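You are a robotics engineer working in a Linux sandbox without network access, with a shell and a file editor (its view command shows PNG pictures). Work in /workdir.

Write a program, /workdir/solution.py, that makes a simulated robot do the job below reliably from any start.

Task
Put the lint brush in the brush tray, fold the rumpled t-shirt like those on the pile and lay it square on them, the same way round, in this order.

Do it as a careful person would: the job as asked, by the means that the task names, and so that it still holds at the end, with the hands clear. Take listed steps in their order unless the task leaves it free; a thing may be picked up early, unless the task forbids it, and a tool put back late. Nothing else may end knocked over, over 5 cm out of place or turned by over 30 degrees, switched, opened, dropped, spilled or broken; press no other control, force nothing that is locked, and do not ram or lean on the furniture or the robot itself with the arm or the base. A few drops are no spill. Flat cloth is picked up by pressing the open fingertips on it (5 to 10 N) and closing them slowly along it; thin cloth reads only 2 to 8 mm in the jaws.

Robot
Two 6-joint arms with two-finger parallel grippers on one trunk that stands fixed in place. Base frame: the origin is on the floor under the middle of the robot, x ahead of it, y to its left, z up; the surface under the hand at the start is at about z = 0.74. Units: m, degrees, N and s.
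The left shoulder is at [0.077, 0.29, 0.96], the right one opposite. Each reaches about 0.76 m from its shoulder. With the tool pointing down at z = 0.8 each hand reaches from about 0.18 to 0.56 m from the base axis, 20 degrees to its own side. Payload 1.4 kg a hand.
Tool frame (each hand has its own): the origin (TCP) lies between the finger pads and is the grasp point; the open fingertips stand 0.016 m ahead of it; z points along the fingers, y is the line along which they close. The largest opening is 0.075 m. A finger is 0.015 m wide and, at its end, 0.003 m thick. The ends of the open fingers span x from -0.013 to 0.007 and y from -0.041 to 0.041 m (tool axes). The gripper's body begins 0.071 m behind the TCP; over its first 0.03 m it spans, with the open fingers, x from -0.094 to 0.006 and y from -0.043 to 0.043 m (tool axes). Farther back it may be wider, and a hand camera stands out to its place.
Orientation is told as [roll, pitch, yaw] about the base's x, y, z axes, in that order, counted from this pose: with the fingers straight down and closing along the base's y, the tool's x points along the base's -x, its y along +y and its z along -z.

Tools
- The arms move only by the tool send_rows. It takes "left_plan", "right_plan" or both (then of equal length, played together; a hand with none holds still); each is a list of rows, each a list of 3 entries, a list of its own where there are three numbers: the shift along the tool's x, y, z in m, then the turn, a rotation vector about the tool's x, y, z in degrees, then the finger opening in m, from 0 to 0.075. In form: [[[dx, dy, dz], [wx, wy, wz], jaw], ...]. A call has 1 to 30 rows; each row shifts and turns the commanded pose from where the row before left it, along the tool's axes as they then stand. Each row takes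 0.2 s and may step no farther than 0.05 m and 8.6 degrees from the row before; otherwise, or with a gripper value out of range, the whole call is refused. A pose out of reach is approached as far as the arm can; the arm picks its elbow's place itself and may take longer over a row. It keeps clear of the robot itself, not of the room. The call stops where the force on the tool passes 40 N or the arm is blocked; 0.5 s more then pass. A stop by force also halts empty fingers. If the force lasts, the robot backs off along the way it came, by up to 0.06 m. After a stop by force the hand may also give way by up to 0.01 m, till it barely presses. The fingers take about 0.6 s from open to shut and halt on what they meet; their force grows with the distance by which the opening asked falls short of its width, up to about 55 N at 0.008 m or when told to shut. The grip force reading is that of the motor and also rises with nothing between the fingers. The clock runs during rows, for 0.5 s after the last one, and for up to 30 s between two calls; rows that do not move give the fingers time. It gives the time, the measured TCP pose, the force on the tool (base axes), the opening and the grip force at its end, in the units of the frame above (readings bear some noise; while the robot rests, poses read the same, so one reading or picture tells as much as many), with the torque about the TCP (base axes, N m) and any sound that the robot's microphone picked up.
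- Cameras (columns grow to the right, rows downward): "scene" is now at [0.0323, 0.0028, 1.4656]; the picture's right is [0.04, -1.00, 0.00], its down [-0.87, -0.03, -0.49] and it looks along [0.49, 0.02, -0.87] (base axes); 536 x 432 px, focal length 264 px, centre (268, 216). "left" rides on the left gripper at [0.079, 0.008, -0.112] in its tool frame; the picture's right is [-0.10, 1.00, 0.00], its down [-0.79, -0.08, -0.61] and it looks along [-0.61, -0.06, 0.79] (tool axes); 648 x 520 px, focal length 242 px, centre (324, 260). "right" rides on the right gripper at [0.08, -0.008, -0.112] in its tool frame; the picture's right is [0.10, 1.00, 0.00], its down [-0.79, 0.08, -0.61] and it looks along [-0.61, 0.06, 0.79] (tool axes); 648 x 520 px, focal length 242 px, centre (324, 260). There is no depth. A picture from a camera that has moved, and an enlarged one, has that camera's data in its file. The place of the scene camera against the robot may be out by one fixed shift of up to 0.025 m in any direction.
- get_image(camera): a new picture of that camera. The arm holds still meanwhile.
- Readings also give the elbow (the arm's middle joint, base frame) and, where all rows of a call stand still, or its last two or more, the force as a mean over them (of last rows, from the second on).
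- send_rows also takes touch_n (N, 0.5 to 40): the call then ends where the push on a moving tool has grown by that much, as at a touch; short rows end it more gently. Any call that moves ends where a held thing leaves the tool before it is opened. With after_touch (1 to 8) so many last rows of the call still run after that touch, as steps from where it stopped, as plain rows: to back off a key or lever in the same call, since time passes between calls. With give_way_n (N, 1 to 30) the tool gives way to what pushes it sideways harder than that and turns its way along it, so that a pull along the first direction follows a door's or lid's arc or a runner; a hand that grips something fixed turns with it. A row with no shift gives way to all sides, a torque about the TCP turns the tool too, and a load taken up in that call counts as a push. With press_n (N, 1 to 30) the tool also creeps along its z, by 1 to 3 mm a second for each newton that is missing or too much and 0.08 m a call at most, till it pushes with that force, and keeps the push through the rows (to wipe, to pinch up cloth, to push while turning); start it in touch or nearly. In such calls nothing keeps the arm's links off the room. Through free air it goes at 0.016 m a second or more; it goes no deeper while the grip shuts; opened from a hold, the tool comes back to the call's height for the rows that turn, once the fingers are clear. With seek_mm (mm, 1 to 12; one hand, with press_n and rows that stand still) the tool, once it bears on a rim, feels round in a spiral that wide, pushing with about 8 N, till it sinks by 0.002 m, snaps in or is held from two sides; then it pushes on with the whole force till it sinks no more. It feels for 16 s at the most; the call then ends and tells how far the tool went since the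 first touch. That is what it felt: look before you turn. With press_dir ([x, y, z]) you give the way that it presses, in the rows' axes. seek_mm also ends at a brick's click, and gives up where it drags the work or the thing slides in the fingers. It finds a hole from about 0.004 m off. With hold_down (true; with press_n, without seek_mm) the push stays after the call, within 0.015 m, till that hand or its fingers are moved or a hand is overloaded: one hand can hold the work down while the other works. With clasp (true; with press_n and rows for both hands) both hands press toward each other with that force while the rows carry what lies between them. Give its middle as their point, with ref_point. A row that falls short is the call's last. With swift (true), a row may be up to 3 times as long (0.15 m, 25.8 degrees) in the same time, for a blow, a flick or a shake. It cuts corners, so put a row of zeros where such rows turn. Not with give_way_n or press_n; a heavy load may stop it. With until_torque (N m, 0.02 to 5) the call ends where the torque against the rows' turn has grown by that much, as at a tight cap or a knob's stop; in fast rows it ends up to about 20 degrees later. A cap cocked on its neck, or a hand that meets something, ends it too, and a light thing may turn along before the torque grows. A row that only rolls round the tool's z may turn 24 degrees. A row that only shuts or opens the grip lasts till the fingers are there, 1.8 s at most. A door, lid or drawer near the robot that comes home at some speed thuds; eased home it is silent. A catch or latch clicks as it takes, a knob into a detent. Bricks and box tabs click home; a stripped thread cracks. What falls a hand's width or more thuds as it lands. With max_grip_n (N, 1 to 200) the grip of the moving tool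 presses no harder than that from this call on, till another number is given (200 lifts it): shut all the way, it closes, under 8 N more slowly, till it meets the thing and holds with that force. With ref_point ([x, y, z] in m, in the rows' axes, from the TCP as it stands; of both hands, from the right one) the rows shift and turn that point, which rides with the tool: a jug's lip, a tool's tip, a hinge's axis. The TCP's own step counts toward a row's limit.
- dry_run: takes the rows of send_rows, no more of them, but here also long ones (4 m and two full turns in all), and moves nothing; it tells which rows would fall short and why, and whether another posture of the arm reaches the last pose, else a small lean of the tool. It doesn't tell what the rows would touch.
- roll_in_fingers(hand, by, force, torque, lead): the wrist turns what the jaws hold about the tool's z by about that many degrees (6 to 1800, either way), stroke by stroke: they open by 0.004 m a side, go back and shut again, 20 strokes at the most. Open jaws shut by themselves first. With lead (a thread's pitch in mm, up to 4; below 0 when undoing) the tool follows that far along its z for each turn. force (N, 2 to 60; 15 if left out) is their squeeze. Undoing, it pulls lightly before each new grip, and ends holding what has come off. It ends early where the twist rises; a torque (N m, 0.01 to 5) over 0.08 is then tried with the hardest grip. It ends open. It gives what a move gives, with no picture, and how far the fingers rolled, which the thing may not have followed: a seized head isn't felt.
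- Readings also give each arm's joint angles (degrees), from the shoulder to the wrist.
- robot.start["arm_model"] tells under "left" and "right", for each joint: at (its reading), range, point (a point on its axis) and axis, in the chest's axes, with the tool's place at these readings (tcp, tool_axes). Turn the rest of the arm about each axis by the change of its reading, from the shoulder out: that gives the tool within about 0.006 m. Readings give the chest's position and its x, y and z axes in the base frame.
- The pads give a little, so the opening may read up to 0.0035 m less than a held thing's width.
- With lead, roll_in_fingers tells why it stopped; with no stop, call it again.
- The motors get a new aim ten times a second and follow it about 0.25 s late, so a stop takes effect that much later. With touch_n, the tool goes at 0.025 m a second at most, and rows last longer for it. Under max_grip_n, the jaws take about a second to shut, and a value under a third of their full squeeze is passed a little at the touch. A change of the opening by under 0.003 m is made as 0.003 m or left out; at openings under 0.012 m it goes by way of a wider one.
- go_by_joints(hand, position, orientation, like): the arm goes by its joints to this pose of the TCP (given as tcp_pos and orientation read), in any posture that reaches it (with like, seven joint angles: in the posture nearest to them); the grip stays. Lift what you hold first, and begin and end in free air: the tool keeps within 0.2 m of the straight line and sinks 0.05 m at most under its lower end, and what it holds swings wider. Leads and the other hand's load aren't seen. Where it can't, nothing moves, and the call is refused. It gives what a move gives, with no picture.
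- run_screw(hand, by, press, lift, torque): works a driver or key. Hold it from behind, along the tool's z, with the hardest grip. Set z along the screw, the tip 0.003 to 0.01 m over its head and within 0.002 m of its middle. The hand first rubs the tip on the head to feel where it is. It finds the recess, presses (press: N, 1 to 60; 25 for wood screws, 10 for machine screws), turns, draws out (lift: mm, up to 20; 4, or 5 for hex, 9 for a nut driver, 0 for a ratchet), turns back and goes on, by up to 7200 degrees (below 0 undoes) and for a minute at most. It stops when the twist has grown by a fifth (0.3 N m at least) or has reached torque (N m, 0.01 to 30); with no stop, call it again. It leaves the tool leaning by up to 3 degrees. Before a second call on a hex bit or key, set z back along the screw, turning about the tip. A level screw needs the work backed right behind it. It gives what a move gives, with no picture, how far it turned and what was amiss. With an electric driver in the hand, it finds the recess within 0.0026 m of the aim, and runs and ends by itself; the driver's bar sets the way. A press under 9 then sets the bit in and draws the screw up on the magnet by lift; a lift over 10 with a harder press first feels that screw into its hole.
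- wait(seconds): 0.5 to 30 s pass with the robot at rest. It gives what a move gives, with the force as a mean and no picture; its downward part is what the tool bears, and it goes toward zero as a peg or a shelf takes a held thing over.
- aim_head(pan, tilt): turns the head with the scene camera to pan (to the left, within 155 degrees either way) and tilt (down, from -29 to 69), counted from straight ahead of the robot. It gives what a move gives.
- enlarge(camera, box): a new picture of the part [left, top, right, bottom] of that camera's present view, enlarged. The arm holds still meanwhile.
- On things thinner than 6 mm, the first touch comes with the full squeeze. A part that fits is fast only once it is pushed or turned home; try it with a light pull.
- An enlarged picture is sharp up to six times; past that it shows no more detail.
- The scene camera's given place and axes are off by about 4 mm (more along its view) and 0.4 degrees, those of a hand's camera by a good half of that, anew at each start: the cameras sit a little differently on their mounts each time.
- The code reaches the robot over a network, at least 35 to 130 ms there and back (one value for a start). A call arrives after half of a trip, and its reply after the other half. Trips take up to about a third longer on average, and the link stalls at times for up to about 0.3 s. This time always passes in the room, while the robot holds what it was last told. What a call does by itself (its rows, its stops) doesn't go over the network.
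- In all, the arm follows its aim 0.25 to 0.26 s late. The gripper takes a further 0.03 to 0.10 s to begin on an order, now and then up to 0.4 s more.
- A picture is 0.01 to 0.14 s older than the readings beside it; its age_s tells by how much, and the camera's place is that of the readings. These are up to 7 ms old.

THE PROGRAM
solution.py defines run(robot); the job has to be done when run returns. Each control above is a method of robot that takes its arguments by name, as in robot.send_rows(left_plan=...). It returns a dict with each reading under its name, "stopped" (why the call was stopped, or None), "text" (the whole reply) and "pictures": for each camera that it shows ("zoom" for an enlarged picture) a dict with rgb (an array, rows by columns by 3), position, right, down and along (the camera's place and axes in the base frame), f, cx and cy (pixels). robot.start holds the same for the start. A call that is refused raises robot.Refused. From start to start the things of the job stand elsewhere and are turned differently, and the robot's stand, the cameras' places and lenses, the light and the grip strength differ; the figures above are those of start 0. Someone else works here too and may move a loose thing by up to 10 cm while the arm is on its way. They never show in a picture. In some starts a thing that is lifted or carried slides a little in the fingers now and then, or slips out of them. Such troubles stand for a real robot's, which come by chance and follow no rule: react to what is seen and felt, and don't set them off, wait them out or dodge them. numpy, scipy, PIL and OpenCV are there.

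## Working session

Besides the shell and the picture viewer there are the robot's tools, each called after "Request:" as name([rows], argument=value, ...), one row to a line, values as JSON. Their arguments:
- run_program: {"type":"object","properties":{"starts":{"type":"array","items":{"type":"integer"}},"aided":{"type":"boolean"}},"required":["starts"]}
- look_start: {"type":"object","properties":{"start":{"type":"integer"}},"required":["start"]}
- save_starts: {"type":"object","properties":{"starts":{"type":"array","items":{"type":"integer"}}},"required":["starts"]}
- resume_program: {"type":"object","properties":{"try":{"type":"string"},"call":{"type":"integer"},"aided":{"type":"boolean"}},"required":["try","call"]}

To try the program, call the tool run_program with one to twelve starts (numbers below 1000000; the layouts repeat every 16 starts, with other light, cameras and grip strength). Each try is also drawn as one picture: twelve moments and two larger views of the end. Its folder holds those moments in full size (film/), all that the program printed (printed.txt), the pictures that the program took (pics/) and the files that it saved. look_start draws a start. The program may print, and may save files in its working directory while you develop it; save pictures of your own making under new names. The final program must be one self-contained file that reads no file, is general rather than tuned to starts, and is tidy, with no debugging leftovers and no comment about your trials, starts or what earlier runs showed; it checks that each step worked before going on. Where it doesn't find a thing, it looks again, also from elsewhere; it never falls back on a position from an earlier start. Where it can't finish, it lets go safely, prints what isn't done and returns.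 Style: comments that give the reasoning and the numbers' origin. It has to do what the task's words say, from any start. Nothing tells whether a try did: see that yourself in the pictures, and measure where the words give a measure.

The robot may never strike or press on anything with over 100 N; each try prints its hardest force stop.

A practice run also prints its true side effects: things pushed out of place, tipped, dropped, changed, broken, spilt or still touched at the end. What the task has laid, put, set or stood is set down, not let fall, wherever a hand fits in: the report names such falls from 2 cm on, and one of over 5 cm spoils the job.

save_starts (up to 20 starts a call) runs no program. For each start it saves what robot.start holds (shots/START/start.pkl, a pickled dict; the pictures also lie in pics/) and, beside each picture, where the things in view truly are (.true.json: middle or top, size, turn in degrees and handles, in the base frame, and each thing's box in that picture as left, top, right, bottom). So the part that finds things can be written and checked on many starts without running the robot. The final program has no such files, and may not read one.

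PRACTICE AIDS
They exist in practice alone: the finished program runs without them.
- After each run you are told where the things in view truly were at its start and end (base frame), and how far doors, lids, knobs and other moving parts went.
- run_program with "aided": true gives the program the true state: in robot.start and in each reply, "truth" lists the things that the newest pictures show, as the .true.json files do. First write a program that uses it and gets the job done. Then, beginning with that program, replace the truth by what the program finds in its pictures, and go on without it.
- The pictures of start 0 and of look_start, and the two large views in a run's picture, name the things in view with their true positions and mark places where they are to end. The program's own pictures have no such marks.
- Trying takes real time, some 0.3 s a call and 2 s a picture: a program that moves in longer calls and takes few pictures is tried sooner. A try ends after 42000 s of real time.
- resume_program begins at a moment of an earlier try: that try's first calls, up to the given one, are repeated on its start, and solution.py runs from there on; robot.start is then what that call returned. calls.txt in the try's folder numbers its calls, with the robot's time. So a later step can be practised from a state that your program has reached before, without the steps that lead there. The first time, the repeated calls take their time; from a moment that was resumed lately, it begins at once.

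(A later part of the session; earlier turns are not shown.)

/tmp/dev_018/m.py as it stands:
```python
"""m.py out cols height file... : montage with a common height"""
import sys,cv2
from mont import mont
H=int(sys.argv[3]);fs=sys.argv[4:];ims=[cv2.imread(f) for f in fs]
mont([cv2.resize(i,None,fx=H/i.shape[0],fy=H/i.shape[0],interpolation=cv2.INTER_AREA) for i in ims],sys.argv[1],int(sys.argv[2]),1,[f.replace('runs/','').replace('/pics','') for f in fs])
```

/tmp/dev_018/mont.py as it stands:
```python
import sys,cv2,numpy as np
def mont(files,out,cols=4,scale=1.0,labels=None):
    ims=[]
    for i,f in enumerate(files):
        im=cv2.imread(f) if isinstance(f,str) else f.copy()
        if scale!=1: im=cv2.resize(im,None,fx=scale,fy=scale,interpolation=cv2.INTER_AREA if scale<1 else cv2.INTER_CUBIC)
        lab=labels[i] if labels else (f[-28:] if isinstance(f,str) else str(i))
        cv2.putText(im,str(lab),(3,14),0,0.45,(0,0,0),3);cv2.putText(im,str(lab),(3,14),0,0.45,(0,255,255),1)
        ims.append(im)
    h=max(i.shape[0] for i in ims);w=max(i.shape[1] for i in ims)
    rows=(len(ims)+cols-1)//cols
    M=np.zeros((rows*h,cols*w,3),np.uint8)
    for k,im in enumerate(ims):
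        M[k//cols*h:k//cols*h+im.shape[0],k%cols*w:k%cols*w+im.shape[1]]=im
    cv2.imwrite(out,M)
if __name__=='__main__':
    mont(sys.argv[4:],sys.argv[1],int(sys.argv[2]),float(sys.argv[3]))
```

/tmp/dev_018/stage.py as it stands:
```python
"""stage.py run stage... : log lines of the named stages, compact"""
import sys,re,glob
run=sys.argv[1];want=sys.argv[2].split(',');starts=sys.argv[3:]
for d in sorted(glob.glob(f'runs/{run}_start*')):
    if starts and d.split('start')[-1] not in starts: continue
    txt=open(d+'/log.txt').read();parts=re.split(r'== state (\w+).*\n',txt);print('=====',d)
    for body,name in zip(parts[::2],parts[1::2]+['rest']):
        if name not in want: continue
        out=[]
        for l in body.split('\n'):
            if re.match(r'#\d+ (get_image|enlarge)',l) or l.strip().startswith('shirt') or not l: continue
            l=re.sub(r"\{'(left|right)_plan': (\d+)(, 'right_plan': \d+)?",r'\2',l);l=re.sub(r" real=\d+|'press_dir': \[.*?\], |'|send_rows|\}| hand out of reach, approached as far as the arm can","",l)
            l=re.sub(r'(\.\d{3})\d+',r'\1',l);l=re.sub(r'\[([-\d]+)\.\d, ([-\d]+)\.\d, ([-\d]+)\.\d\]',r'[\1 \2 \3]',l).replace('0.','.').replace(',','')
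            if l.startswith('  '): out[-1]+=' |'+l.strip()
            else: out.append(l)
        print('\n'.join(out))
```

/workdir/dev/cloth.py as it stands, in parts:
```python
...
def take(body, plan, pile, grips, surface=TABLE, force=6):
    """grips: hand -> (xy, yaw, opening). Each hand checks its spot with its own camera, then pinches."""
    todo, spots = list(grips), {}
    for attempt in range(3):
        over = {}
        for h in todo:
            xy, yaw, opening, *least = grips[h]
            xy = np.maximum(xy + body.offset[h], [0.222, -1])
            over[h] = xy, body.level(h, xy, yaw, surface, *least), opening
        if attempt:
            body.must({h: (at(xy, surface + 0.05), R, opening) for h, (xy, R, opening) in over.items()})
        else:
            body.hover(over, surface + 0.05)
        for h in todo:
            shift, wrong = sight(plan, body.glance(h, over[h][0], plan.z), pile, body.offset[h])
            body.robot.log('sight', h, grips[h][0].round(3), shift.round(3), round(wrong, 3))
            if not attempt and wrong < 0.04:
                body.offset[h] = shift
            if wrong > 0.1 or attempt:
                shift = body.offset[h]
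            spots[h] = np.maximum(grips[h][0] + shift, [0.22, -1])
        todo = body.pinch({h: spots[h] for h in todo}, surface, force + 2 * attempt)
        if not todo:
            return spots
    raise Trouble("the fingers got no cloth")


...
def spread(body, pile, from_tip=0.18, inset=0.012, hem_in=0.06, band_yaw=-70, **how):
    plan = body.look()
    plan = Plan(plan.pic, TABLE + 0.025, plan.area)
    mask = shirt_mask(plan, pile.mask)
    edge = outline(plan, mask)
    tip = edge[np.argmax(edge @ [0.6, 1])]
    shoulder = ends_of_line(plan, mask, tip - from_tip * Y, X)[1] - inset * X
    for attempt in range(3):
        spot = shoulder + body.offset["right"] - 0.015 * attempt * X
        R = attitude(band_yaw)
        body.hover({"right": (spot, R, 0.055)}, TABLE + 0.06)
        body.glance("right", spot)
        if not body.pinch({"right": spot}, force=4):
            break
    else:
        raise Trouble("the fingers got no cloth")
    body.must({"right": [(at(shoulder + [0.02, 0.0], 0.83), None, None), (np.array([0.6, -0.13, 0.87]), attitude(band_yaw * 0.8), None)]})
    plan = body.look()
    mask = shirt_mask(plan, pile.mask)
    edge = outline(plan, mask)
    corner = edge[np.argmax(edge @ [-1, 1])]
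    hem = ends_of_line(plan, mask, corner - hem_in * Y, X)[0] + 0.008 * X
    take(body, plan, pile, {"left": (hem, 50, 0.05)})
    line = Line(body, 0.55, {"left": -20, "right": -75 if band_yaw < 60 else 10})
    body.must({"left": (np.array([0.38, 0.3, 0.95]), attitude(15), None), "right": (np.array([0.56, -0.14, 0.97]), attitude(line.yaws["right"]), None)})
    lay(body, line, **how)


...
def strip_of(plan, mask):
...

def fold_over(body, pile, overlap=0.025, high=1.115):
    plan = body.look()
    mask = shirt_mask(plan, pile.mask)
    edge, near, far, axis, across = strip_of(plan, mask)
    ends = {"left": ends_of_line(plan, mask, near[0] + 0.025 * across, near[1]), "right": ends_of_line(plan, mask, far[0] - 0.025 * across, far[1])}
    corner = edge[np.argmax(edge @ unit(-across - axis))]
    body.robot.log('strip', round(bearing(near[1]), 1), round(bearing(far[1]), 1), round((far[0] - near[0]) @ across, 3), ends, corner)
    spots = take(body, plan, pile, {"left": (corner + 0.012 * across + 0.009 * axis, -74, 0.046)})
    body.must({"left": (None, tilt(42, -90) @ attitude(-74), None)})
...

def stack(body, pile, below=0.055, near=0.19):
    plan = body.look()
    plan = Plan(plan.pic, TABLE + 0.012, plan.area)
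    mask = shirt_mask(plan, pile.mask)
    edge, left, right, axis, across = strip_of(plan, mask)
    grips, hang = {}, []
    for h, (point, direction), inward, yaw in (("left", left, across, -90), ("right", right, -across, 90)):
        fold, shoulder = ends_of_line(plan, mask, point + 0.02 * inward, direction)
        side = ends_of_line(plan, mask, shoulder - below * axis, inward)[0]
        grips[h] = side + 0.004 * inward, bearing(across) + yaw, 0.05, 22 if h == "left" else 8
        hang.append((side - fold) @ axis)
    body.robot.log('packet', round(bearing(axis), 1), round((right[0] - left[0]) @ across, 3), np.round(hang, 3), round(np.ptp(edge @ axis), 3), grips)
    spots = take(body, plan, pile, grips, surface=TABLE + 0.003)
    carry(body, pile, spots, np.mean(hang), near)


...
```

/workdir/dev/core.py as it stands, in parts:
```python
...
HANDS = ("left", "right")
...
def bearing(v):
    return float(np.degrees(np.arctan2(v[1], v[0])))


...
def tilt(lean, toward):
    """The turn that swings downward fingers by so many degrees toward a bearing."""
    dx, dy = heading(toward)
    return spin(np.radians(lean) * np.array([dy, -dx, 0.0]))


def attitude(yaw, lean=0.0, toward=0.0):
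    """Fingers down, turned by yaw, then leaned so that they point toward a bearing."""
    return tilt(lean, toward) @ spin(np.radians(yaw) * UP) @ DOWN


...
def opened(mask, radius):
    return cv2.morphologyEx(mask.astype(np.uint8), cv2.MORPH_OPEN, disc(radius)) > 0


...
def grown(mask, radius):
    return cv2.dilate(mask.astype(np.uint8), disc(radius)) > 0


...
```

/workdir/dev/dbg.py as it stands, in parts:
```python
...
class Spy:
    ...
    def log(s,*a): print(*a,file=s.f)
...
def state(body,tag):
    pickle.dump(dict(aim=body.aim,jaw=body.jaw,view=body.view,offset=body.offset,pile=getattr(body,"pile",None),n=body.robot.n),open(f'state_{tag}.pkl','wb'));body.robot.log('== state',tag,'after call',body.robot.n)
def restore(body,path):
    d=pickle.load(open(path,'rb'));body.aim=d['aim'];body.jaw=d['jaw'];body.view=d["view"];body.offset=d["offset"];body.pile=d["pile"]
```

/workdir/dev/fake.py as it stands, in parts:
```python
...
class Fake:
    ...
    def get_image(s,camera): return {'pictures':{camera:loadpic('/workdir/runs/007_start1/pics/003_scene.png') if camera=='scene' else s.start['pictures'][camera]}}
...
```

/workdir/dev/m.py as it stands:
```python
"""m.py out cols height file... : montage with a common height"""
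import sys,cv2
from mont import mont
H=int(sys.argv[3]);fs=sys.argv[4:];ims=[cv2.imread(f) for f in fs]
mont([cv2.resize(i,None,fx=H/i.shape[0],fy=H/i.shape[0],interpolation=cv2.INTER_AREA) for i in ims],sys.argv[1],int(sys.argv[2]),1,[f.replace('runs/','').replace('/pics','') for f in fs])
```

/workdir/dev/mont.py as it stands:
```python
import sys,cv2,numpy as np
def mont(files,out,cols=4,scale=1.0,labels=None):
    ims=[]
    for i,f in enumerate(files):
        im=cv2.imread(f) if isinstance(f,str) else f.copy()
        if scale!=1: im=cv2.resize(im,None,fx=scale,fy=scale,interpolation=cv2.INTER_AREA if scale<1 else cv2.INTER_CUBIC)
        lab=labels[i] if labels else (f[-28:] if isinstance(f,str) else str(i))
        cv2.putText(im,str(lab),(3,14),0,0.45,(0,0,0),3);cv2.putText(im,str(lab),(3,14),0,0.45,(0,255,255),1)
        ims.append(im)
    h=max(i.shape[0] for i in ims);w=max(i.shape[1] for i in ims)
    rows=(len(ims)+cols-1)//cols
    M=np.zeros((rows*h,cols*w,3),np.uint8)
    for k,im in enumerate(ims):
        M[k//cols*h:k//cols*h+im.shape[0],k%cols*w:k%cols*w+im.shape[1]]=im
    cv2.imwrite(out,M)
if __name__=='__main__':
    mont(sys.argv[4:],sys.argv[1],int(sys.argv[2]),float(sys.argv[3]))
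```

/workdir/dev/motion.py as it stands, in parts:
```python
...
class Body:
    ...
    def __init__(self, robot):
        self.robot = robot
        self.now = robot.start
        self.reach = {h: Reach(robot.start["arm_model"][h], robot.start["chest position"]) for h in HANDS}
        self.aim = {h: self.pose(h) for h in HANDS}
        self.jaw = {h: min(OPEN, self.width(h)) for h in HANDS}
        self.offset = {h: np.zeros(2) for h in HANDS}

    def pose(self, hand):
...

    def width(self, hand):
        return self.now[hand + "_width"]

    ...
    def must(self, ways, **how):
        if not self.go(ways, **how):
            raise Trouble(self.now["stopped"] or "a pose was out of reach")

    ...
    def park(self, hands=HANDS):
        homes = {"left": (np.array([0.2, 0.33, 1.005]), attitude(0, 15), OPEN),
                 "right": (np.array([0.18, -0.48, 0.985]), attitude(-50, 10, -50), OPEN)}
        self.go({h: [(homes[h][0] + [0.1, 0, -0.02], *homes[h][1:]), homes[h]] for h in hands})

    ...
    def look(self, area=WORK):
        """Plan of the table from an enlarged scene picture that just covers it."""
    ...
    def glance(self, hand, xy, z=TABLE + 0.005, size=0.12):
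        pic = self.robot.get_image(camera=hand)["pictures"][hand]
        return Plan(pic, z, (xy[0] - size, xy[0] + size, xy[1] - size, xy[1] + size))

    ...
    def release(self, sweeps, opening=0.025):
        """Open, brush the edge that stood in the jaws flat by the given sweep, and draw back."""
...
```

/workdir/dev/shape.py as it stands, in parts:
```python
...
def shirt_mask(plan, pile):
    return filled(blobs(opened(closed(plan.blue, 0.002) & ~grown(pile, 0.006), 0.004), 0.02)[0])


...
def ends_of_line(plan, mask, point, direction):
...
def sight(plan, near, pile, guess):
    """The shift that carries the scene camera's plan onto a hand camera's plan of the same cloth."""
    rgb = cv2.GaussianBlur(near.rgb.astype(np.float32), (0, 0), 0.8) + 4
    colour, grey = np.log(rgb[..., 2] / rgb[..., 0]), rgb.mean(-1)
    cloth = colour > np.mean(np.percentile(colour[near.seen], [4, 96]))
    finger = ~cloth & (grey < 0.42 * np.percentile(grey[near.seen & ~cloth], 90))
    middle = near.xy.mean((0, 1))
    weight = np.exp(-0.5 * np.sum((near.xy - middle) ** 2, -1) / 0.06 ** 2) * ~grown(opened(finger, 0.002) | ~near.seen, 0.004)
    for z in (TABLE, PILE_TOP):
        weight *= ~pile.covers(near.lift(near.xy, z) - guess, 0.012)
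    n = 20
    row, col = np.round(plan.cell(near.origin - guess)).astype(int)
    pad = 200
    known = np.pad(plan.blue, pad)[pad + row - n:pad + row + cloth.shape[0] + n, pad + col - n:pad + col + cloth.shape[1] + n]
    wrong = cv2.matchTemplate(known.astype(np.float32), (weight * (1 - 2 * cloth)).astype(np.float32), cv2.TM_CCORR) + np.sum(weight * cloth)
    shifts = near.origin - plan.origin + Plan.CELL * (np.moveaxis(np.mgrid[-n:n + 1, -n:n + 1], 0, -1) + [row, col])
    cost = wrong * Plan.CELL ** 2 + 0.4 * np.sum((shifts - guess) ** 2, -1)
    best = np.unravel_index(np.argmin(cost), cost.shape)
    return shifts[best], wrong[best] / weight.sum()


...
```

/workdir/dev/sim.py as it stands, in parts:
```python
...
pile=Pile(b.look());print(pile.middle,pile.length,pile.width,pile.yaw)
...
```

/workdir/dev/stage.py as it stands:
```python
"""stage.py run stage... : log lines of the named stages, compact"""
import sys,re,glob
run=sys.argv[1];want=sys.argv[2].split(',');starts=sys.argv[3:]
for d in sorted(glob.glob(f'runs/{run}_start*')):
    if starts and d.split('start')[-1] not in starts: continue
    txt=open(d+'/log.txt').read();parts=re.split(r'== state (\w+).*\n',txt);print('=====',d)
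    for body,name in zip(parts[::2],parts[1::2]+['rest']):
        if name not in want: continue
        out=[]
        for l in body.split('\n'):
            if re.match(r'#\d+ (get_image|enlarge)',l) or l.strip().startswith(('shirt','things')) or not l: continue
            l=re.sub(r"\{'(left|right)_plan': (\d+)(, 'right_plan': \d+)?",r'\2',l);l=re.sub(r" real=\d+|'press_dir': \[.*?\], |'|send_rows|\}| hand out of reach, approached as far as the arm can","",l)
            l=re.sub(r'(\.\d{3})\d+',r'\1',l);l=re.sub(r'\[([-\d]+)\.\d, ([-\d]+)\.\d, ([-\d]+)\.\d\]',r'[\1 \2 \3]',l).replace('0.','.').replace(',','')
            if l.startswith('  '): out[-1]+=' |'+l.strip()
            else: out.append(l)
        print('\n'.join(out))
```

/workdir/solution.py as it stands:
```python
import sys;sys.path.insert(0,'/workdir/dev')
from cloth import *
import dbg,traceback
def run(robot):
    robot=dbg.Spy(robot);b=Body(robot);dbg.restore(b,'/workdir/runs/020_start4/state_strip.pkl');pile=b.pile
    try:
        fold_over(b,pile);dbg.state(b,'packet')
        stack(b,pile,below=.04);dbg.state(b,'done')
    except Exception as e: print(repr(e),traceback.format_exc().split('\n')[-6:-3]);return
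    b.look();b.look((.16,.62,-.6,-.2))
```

View /workdir/view/a.png

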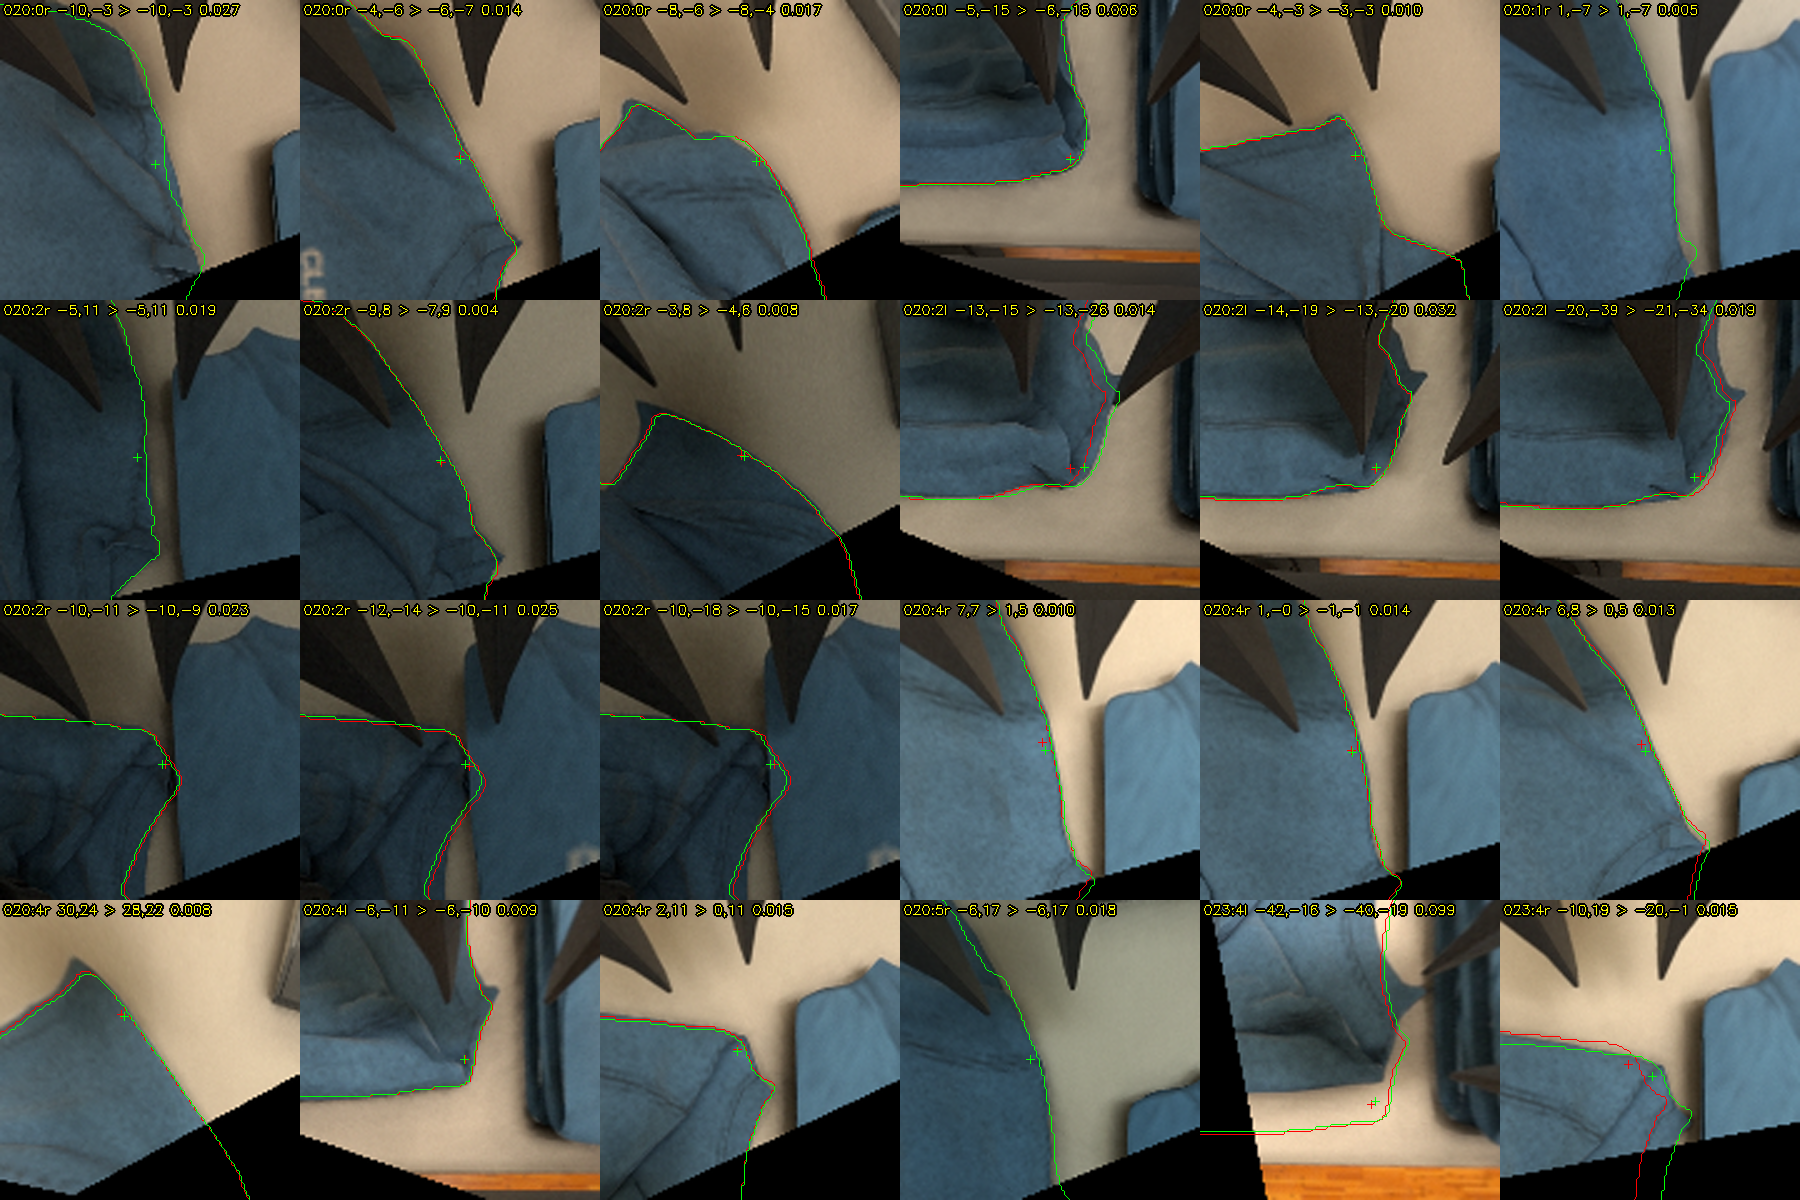

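```bash
cd /workdir && python3 - <<'E'
s=open('dev/shape.py').read()
s=s.replace('''    cloth = colour > np.mean(np.percentile(colour[near.seen], [4, 96]))
    finger = ~cloth & (grey < 0.42 * np.percentile(grey[near.seen & ~cloth], 90))
''','''    table = near.seen & (near.xy[..., 0] - guess[0] > 0.18)
    cloth = colour > np.mean(np.percentile(colour[table], [6, 94]))
    finger = ~cloth & (grey < 0.42 * np.percentile(grey[table & ~cloth], 90))
''').replace("~grown(opened(finger, 0.002) | ~near.seen, 0.004)","~grown(opened(finger, 0.002) | ~table, 0.004)")
open('dev/shape.py','w').write(s)
m=open('dev/motion.py').read()
m=m.replace("        self.offset = {h: np.zeros(2) for h in HANDS}\n","        self.shifts = [np.zeros(2)]\n")
m=m.replace("    def width(self, hand):","""    def offset(self):
        \"\"\"What the hands' cameras have found so far of the scene camera's error.\"\"\"
        return np.median(self.shifts, axis=0)

    def width(self, hand):""")
open('dev/motion.py','w').write(m)
d=open('dev/dbg.py').read()
d=d.replace('offset=body.offset,','shifts=body.shifts,').replace('body.offset=d["offset"];','body.shifts=d.get("shifts",[np.array([0,.003])]*3);')
open('dev/dbg.py','w').write(d)
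s=open('dev/cloth.py').read()
s=s.replace('xy + body.offset[h], [0.222','xy + body.offset(), [0.222').replace('pile, body.offset[h])','pile, body.offset())')
s=s.replace('''            if not attempt and wrong < 0.04:
                body.offset[h] = shift
            if wrong > 0.1 or attempt:
                shift = body.offset[h]
''','''            if not attempt and wrong < 0.04 and over[h][1][2, 2] < -0.93:
                body.shifts.append(shift)
            if wrong > 0.08:
                shift = body.offset()
''').replace('body.offset["right"]','body.offset()')
a=s.index('def fold_over');b=s.index('def stack')
s=s[:a]+'''def fold_over(body, pile, overlap=0.04, high=1.23, inside=0.042, deep=0.024):
    plan = body.look()
    mask = shirt_mask(plan, pile.mask)
    edge, near, far, axis, across = strip_of(plan, mask)
    ends = {"left": ends_of_line(plan, mask, near[0] + inside * across, near[1]), "right": ends_of_line(plan, mask, far[0] - inside * across, far[1])}
    body.robot.log('strip', round(bearing(near[1]), 1), round(bearing(far[1]), 1), round((far[0] - near[0]) @ across, 3), ends)
    spots = take(body, plan, pile, {"left": (ends["left"][0] + deep * axis, 35, 0.07)})
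    body.must({"left": (None, tilt(42, -90) @ tilt(8, 180) @ attitude(0), None)})
    spots.update(take(body, plan, pile, {"right": (ends["right"][0] + deep * axis, bearing(across) + 15, 0.07)}))
    length = np.mean([np.linalg.norm(b - a) for a, b in ends.values()])
    span = np.linalg.norm(spots["right"] - spots["left"]) + 0.004
    x = {"left": max(0.275, spots["left"][0])}
    x["right"] = x["left"] + span

    def go(stops, step, **how):
        body.must({h: [(np.array([x[h], y if np.isscalar(y) else y[h], z]), tilt(lean, 90) @ tilt(back, 180) @ attitude(yaw) if h == "left" else attitude(20, 25, 90), None)
                       for y, z, lean, back, yaw in stops] for h in HANDS}, step=step, **how)

    start = np.mean([s[1] for s in spots.values()])
    hem = 0.1
    go([(start, 0.86, -42, 8, 0), (start, high, -45, 0, -10)], 0.04)
    body.robot.get_image(camera="scene")
    body.robot.get_image(camera="left")
    go([(start + 0.02, high - 0.005, -40, 0, -10), (hem - 0.05, 0.83, -10, 10, -30)], 0.04, rest=1)
    land = {}
    for h in HANDS:
        near_plan = body.glance(h, (x[h], hem), size=0.15)
        seen = near_plan.xy[opened(near_plan.blue, 0.004) & (np.abs(near_plan.xy[..., 0] - x[h]) < 0.025)]
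        land[h] = (np.percentile(seen[:, 1], 99.5) if len(seen) else hem) + overlap - deep
    body.robot.log('hem', round(hem, 3), land)
    land = np.mean(list(land.values()))
    body.robot.get_image(camera="scene")
    go([(land - 0.02, 0.795, -5, 10, -30), (land, 0.775, -5, 10, -30), (land, 0.76, -5, 10, -30)], 0.025)
    body.release({"left": 0.04 * Y, "right": 0.04 * Y})
    body.park()


'''+s[b:]
open('dev/cloth.py','w').write(s)
E
IF='xy[1]<0' python3 dev/sights.py view/a.png 6 023:4; python3 dev/sim.py
```

```text
[ 0.36881494 -0.389617  ] 0.3566902160644531 0.2831850891113281 0.8615261912345886
-- spread from call 1
-- turn from call 25
-- far from call 43
-- over from call 51
CLOSE call 63 0.006 Lrail2-Rcam 22 [[0.28, 0.05, 0.84], [0.48, 0.04, 0.84]]
CLOSE call 64 0.0 Lrail2-Rcam 2 [[0.28, 0.1, 0.81], [0.48, 0.09, 0.81]]
CLOSE call 65 0.002 Lrail2-Rcam 0 [[0.28, 0.12, 0.77], [0.48, 0.11, 0.77]]
-- stack from call 67
CLOSE call 68 0.013 left platform 0 [[0.22, 0.1, 0.78], [0.49, 0.07, 0.78]]
CLOSE call 69 0.013 left platform 0 [[0.22, 0.1, 0.77], [0.49, 0.07, 0.77]]
CLOSE call 70 0.013 left platform 0 [[0.22, 0.1, 0.76], [0.49, 0.07, 0.75]]
CLOSE call 71 0.014 left platform 0 [[0.22, 0.1, 0.79], [0.49, 0.07, 0.79]]
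180.4
```

```bash
cd /workdir && sed -i 's/else attitude(20, 25, 90), None)/else attitude(30, 25, 90), None)/; s/, 10, -30)/, 5, -45)/g; s/bearing(across) + 15, 0.07/bearing(across) + 5, 0.07/' dev/cloth.py && python3 dev/sim.py && sed -i 's/below=.04/below=.052/' solution.py
```

```text
[ 0.36881494 -0.389617  ] 0.3566902160644531 0.2831850891113281 0.8615261912345886
-- spread from call 1
-- turn from call 25
-- far from call 43
-- over from call 51
CLOSE call 57 0.006 Lrail-Rcam 14 [[0.26, -0.18, 0.82], [0.46, -0.2, 0.8]]
CLOSE call 58 0.003 Lrail-Rcam 0 [[0.26, -0.18, 0.82], [0.46, -0.2, 0.78]]
CLOSE call 59 0.005 Lrail-Rcam 0 [[0.26, -0.18, 0.82], [0.46, -0.2, 0.77]]
CLOSE call 60 0.007 Lrail2-Rcam 0 [[0.26, -0.18, 0.82], [0.46, -0.2, 0.75]]
CLOSE call 61 0.003 Lrail-Rcam 0 [[0.26, -0.18, 0.82], [0.46, -0.2, 0.79]]
-- stack from call 67
CLOSE call 68 0.013 left platform 0 [[0.22, 0.1, 0.78], [0.49, 0.07, 0.78]]
CLOSE call 69 0.013 left platform 0 [[0.22, 0.1, 0.77], [0.49, 0.07, 0.77]]
CLOSE call 70 0.013 left platform 0 [[0.22, 0.1, 0.76], [0.49, 0.07, 0.75]]
CLOSE call 71 0.014 left platform 0 [[0.22, 0.1, 0.79], [0.49, 0.07, 0.79]]
180.4
```

Request:
resume_program(try="020_start4", call=108, aided=true)

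```text
start 4: the program ran to its end; ended at 286 s after 52 calls; force stops 0; side effects: clean tee is still touched; picture: runs/024_start4/film.png
truly, at the start (base frame, m): lint brush middle [0.328, 0.245, 0.752], turned -20.0 degrees; cleanroom t-shirt middle [0.451, -0.041, 0.754], its own corners (two of the hem, then the upper outer ends) [[0.212, 0.164, 0.742], [0.201, -0.19, 0.764], [0.577, -0.237, 0.743], [0.594, 0.231, 0.747]], the middle of its top edge [0.597, -0.049, 0.77], 44% lying open; folded cleanroom t-shirt middle [0.367, -0.396, 0.769], turned -89.0 degrees; folded cleanroom t-shirt middle [0.385, -0.403, 0.749], turned -91.0 degrees
truly, at the end (base frame, m): lint brush middle [0.744, -0.353, 0.756], turned -102.0 degrees; brush tray top [0.733, -0.345, 0.744], turned -102.0 degrees; cleanroom t-shirt middle [0.425, 0.005, 0.765], its own corners (two of the hem, then the upper outer ends) [[0.389, 0.031, 0.748], [0.551, 0.025, 0.751], [0.409, 0.057, 0.743], [0.395, 0.117, 0.753]], the middle of its top edge [0.366, 0.137, 0.787], 27% lying open
Trouble('stopped in row 8 (left hand): the arm was blocked (arm near the other arm); the commanded pose is now the measured one') ['    body.must(ways, step=step, **how)', '    ~~~~~~~~~^^^^^^^^^^^^^^^^^^^^^^^^', '  File "/workdir/dev/motion.py", line 81, in must']
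```

```bash
cd /workdir; python3 dev/stage.py 024 packet,rest | cut -c1-300; ls runs/024_start4/pics | grep png | tr '\n' ' '; python3 dev/m.py view/a.png 4 390 $(ls runs/024_start4/pics/*.png | tail -n +2| head -12)
```

```text
===== runs/024_start4
strip 91.8 88.5 .29 {left: (array([ .272 -.232]) array([.251 .436])) right: (array([ .460 -.234]) array([.479 .448]))
#2  18 t=204.8 |l [.278 -.203 .824] [-7 26 31] F [-5 8 1] w .068 g .0
sight left [ .273 -.209] [-.007 -.004] .008
#4  2 t=205.9 |l [.278 -.201 .781] [-7 26 31] F [4 -6 0] w .068 g .0
#5  2 t=206.9 |l [.278 -.202 .771] [-7 27 31] F [-5 6 6] w .069 g .0
#6  10 press_n: 6 max_grip_n: 35 t=211.5 |l [.277 -.205 .767] [-8 30 30] F [-5 8 10] w .002 g 31.2
#7  2 t=212.5 |l [.276 -.195 .789] [-5 28 32] F [0 -1 -3] w .002 g 3.5
#8  6 t=214.2 |l [.275 -.188 .789] [-40 7 -4] F [0 -0 -1] w .002 g 3.1
#9  15 t=217.9 |r [.464 -.207 .822] [0 -1 4] F [-5 -0 0] w .069 g .1
sight right [ .461 -.21 ] [ .013 -.005] .009
#11  2 t=218.9 |r [.471 -.212 .780] [0 -1 5] F [-3 0 3] w .068 g .0
#12  1 t=219.7 |r [.470 -.211 .776] [0 -0 5] F [-6 0 2] w .068 g .0
#13  1 t=22.4 |r [.473 -.215 .775] [0 -0 5] F [-6 0 1] w .068 g .0
#14  2 t=221.4 |r [.477 -.213 .760] [0 -1 5] F [-0 1 4] w .068 g .1
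#15  10 press_n: 6 max_grip_n: 35 t=226.3 |r [.476 -.209 .757] [2 -0 5] F [-0 1 9] w .005 g 31.6
#16  2 t=227.2 |r [.464 -.215 .790] [1 1 5] F [0 1 -3] w .005 g 31.6
#17  17 t=231.2 |l [.280 -.203 1.221] [-75 -21 1] F [-2 5 -6] w .002 g 3.0 |r [.475 -.221 1.233] [-12 -65 51] F [2 -0 0] w .005 g 3.9
#20  23 t=236.5 |l [.274 .048 .857] [-11 -3 -44] F [2 -3 1] w .002 g 3.5 |r [.487 .043 .857] [23 -18 27] F [-8 -5 -1] w .004 g 3.1
hem .1 {left: np.float64(.072) right: np.float64(.222)
#24  7 t=238.7 |l [.278 .140 .788] [-7 -1 -44] F [0 0 2] w .002 g 3.7 |r [.489 .136 .788] [27 -27 25] F [-11 -11 2] w .004 g 3.3
#25  10 t=246.0 |l [.276 .188 .872] [-7 0 -44] F [-1 0 -2] w .025 g .0 |r [.477 .152 .863] [30 -32 24] F [7 7 -0] w .024 g .0
#26  19 t=25.4 |l [.199 .328 1.031] [0 -15 0] F [2 -3 0] w .075 g .0 |r [.181 -.480 1.009] [-0 -10 -49] F [4 -2 3] w .075 g .1
packet 102.0 .277 [.275 .315] .394 {left: (array([.287 .121]) -78.034 .05 22) right: (array([.518 .152]) 101.965 .05 8)
#28  30 t=257.1 |l [.283 .129 .852] [0 -21 -77] F [-0 -0 2] w .049 g .1 |r [.517 .140 .842] [-16 -59 115] F [-14 -8 1] w .050 g .0
#29  1 t=257.9 |l [.287 .129 .821] [0 -21 -77] F [-0 -0 1] w .049 g .0 |r [.521 .139 .811] [-14 -59 114] F [-16 -8 1] w .050 g .0
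sight left [.288 .122] [-.002 -.011] .023
sight right [.519 .152] [-.013  .037] .065
#32  2 t=258.9 |l [.285 .125 .780] [0 -22 -78] F [1 1 3] w .049 g .1 |r [.513 .157 .788] [-18 -60 117] F [0 -0 2] w .050 g .1
#33  1 t=259.7 |l [.282 .124 .779] [0 -22 -78] F [2 0 1] w .049 g .4 |r [.513 .157 .780] [-19 -60 118] F [9 6 2] w .050 g .2
#34  1 t=26.5 |r [.513 .156 .781] [-20 -60 120] F [11 7 1] w .050 g .1
#35  2 t=261.4 |l [.287 .120 .765] [1 -23 -78] F [-0 1 15] w .049 g .0 |r [.516 .158 .779] [-22 -60 121] F [-2 -3 8] w .050 g .0
#36  10 press_n: 6 max_grip_n: 35 t=265.9 |l [.298 .119 .767] [4 -23 -79] F [-0 1 8] w .005 g 28.9 |r [.522 .160 .778] [-24 -59 121] F [-7 -5 11] w .000 g .0
#37  2 t=266.9 |l [.278 .128 .819] [0 -20 -78] F [1 2 -5] w .005 g 28.8 |r [.503 .148 .785] [-13 -59 113] F [11 8 0] w .000 g .1
#38  2 t=267.8 |r [.521 .143 .822] [-17 -59 116] F [-9 -5 1] w .049 g .1
sight right [.519 .152] [-.013  .031] .081
#40  2 t=268.9 |r [.524 .119 .778] [-16 -59 116] F [-2 -1 2] w .049 g .1
#41  2 t=269.8 |r [.528 .121 .776] [-19 -60 118] F [-6 -2 8] w .049 g .0
#42  10 press_n: 8 max_grip_n: 35 t=273.4 |r [.535 .124 .776] [-21 -59 119] F [-8 -4 11] w .0 g 27.9
#43  2 t=274.3 |r [.521 .115 .787] [-13 -59 112] F [13 8 -4] w .0 g 28.2
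#44  2 t=275.4 |r [.524 .141 .828] [-19 -60 118] F [5 2 1] w .050 g .1
sight right [.519 .152] [-.009  .037] .086
#46  2 t=276.4 |r [.522 .125 .777] [-18 -59 117] F [4 2 4] w .050 g .0
#47  1 t=277.2 |r [.522 .124 .777] [-18 -59 117] F [10 7 2] w .050 g .0
#48  1 t=278.0 |r [.522 .122 .778] [-19 -60 118] F [5 6 3] w .050 g .1
#49  2 t=279.0 |r [.527 .123 .777] [-21 -60 120] F [-6 -1 10] w .050 g .1
#50  10 press_n: 10 max_grip_n: 35 t=282.5 |r [.535 .125 .777] [-24 -60 122] F [-6 -2 14] w .002 g 31.3
#51  2 t=283.5 |r [.520 .110 .779] [-15 -59 115] F [12 8 -4] w .002 g 31.1
#52  30 t=285.7 STOP stopped in row 8 (left hand): the arm was blocked (arm near the other arm); the commanded pose is now the measured one |l [.291 .096 .864] [0 -21 -80] F [0 -2 1] w .005 g 28.4 |r [.500 .104 .851] [-23 -28 111] F [-5 -4 0] w .002 g 3.7
133_zoom.png 135_left.png 143_right.png 152_scene.png 153_left.png 155_left.png 156_right.png 157_scene.png 162_zoom.png 165_left.png 166_right.png 175_right.png 181_right.png 
```

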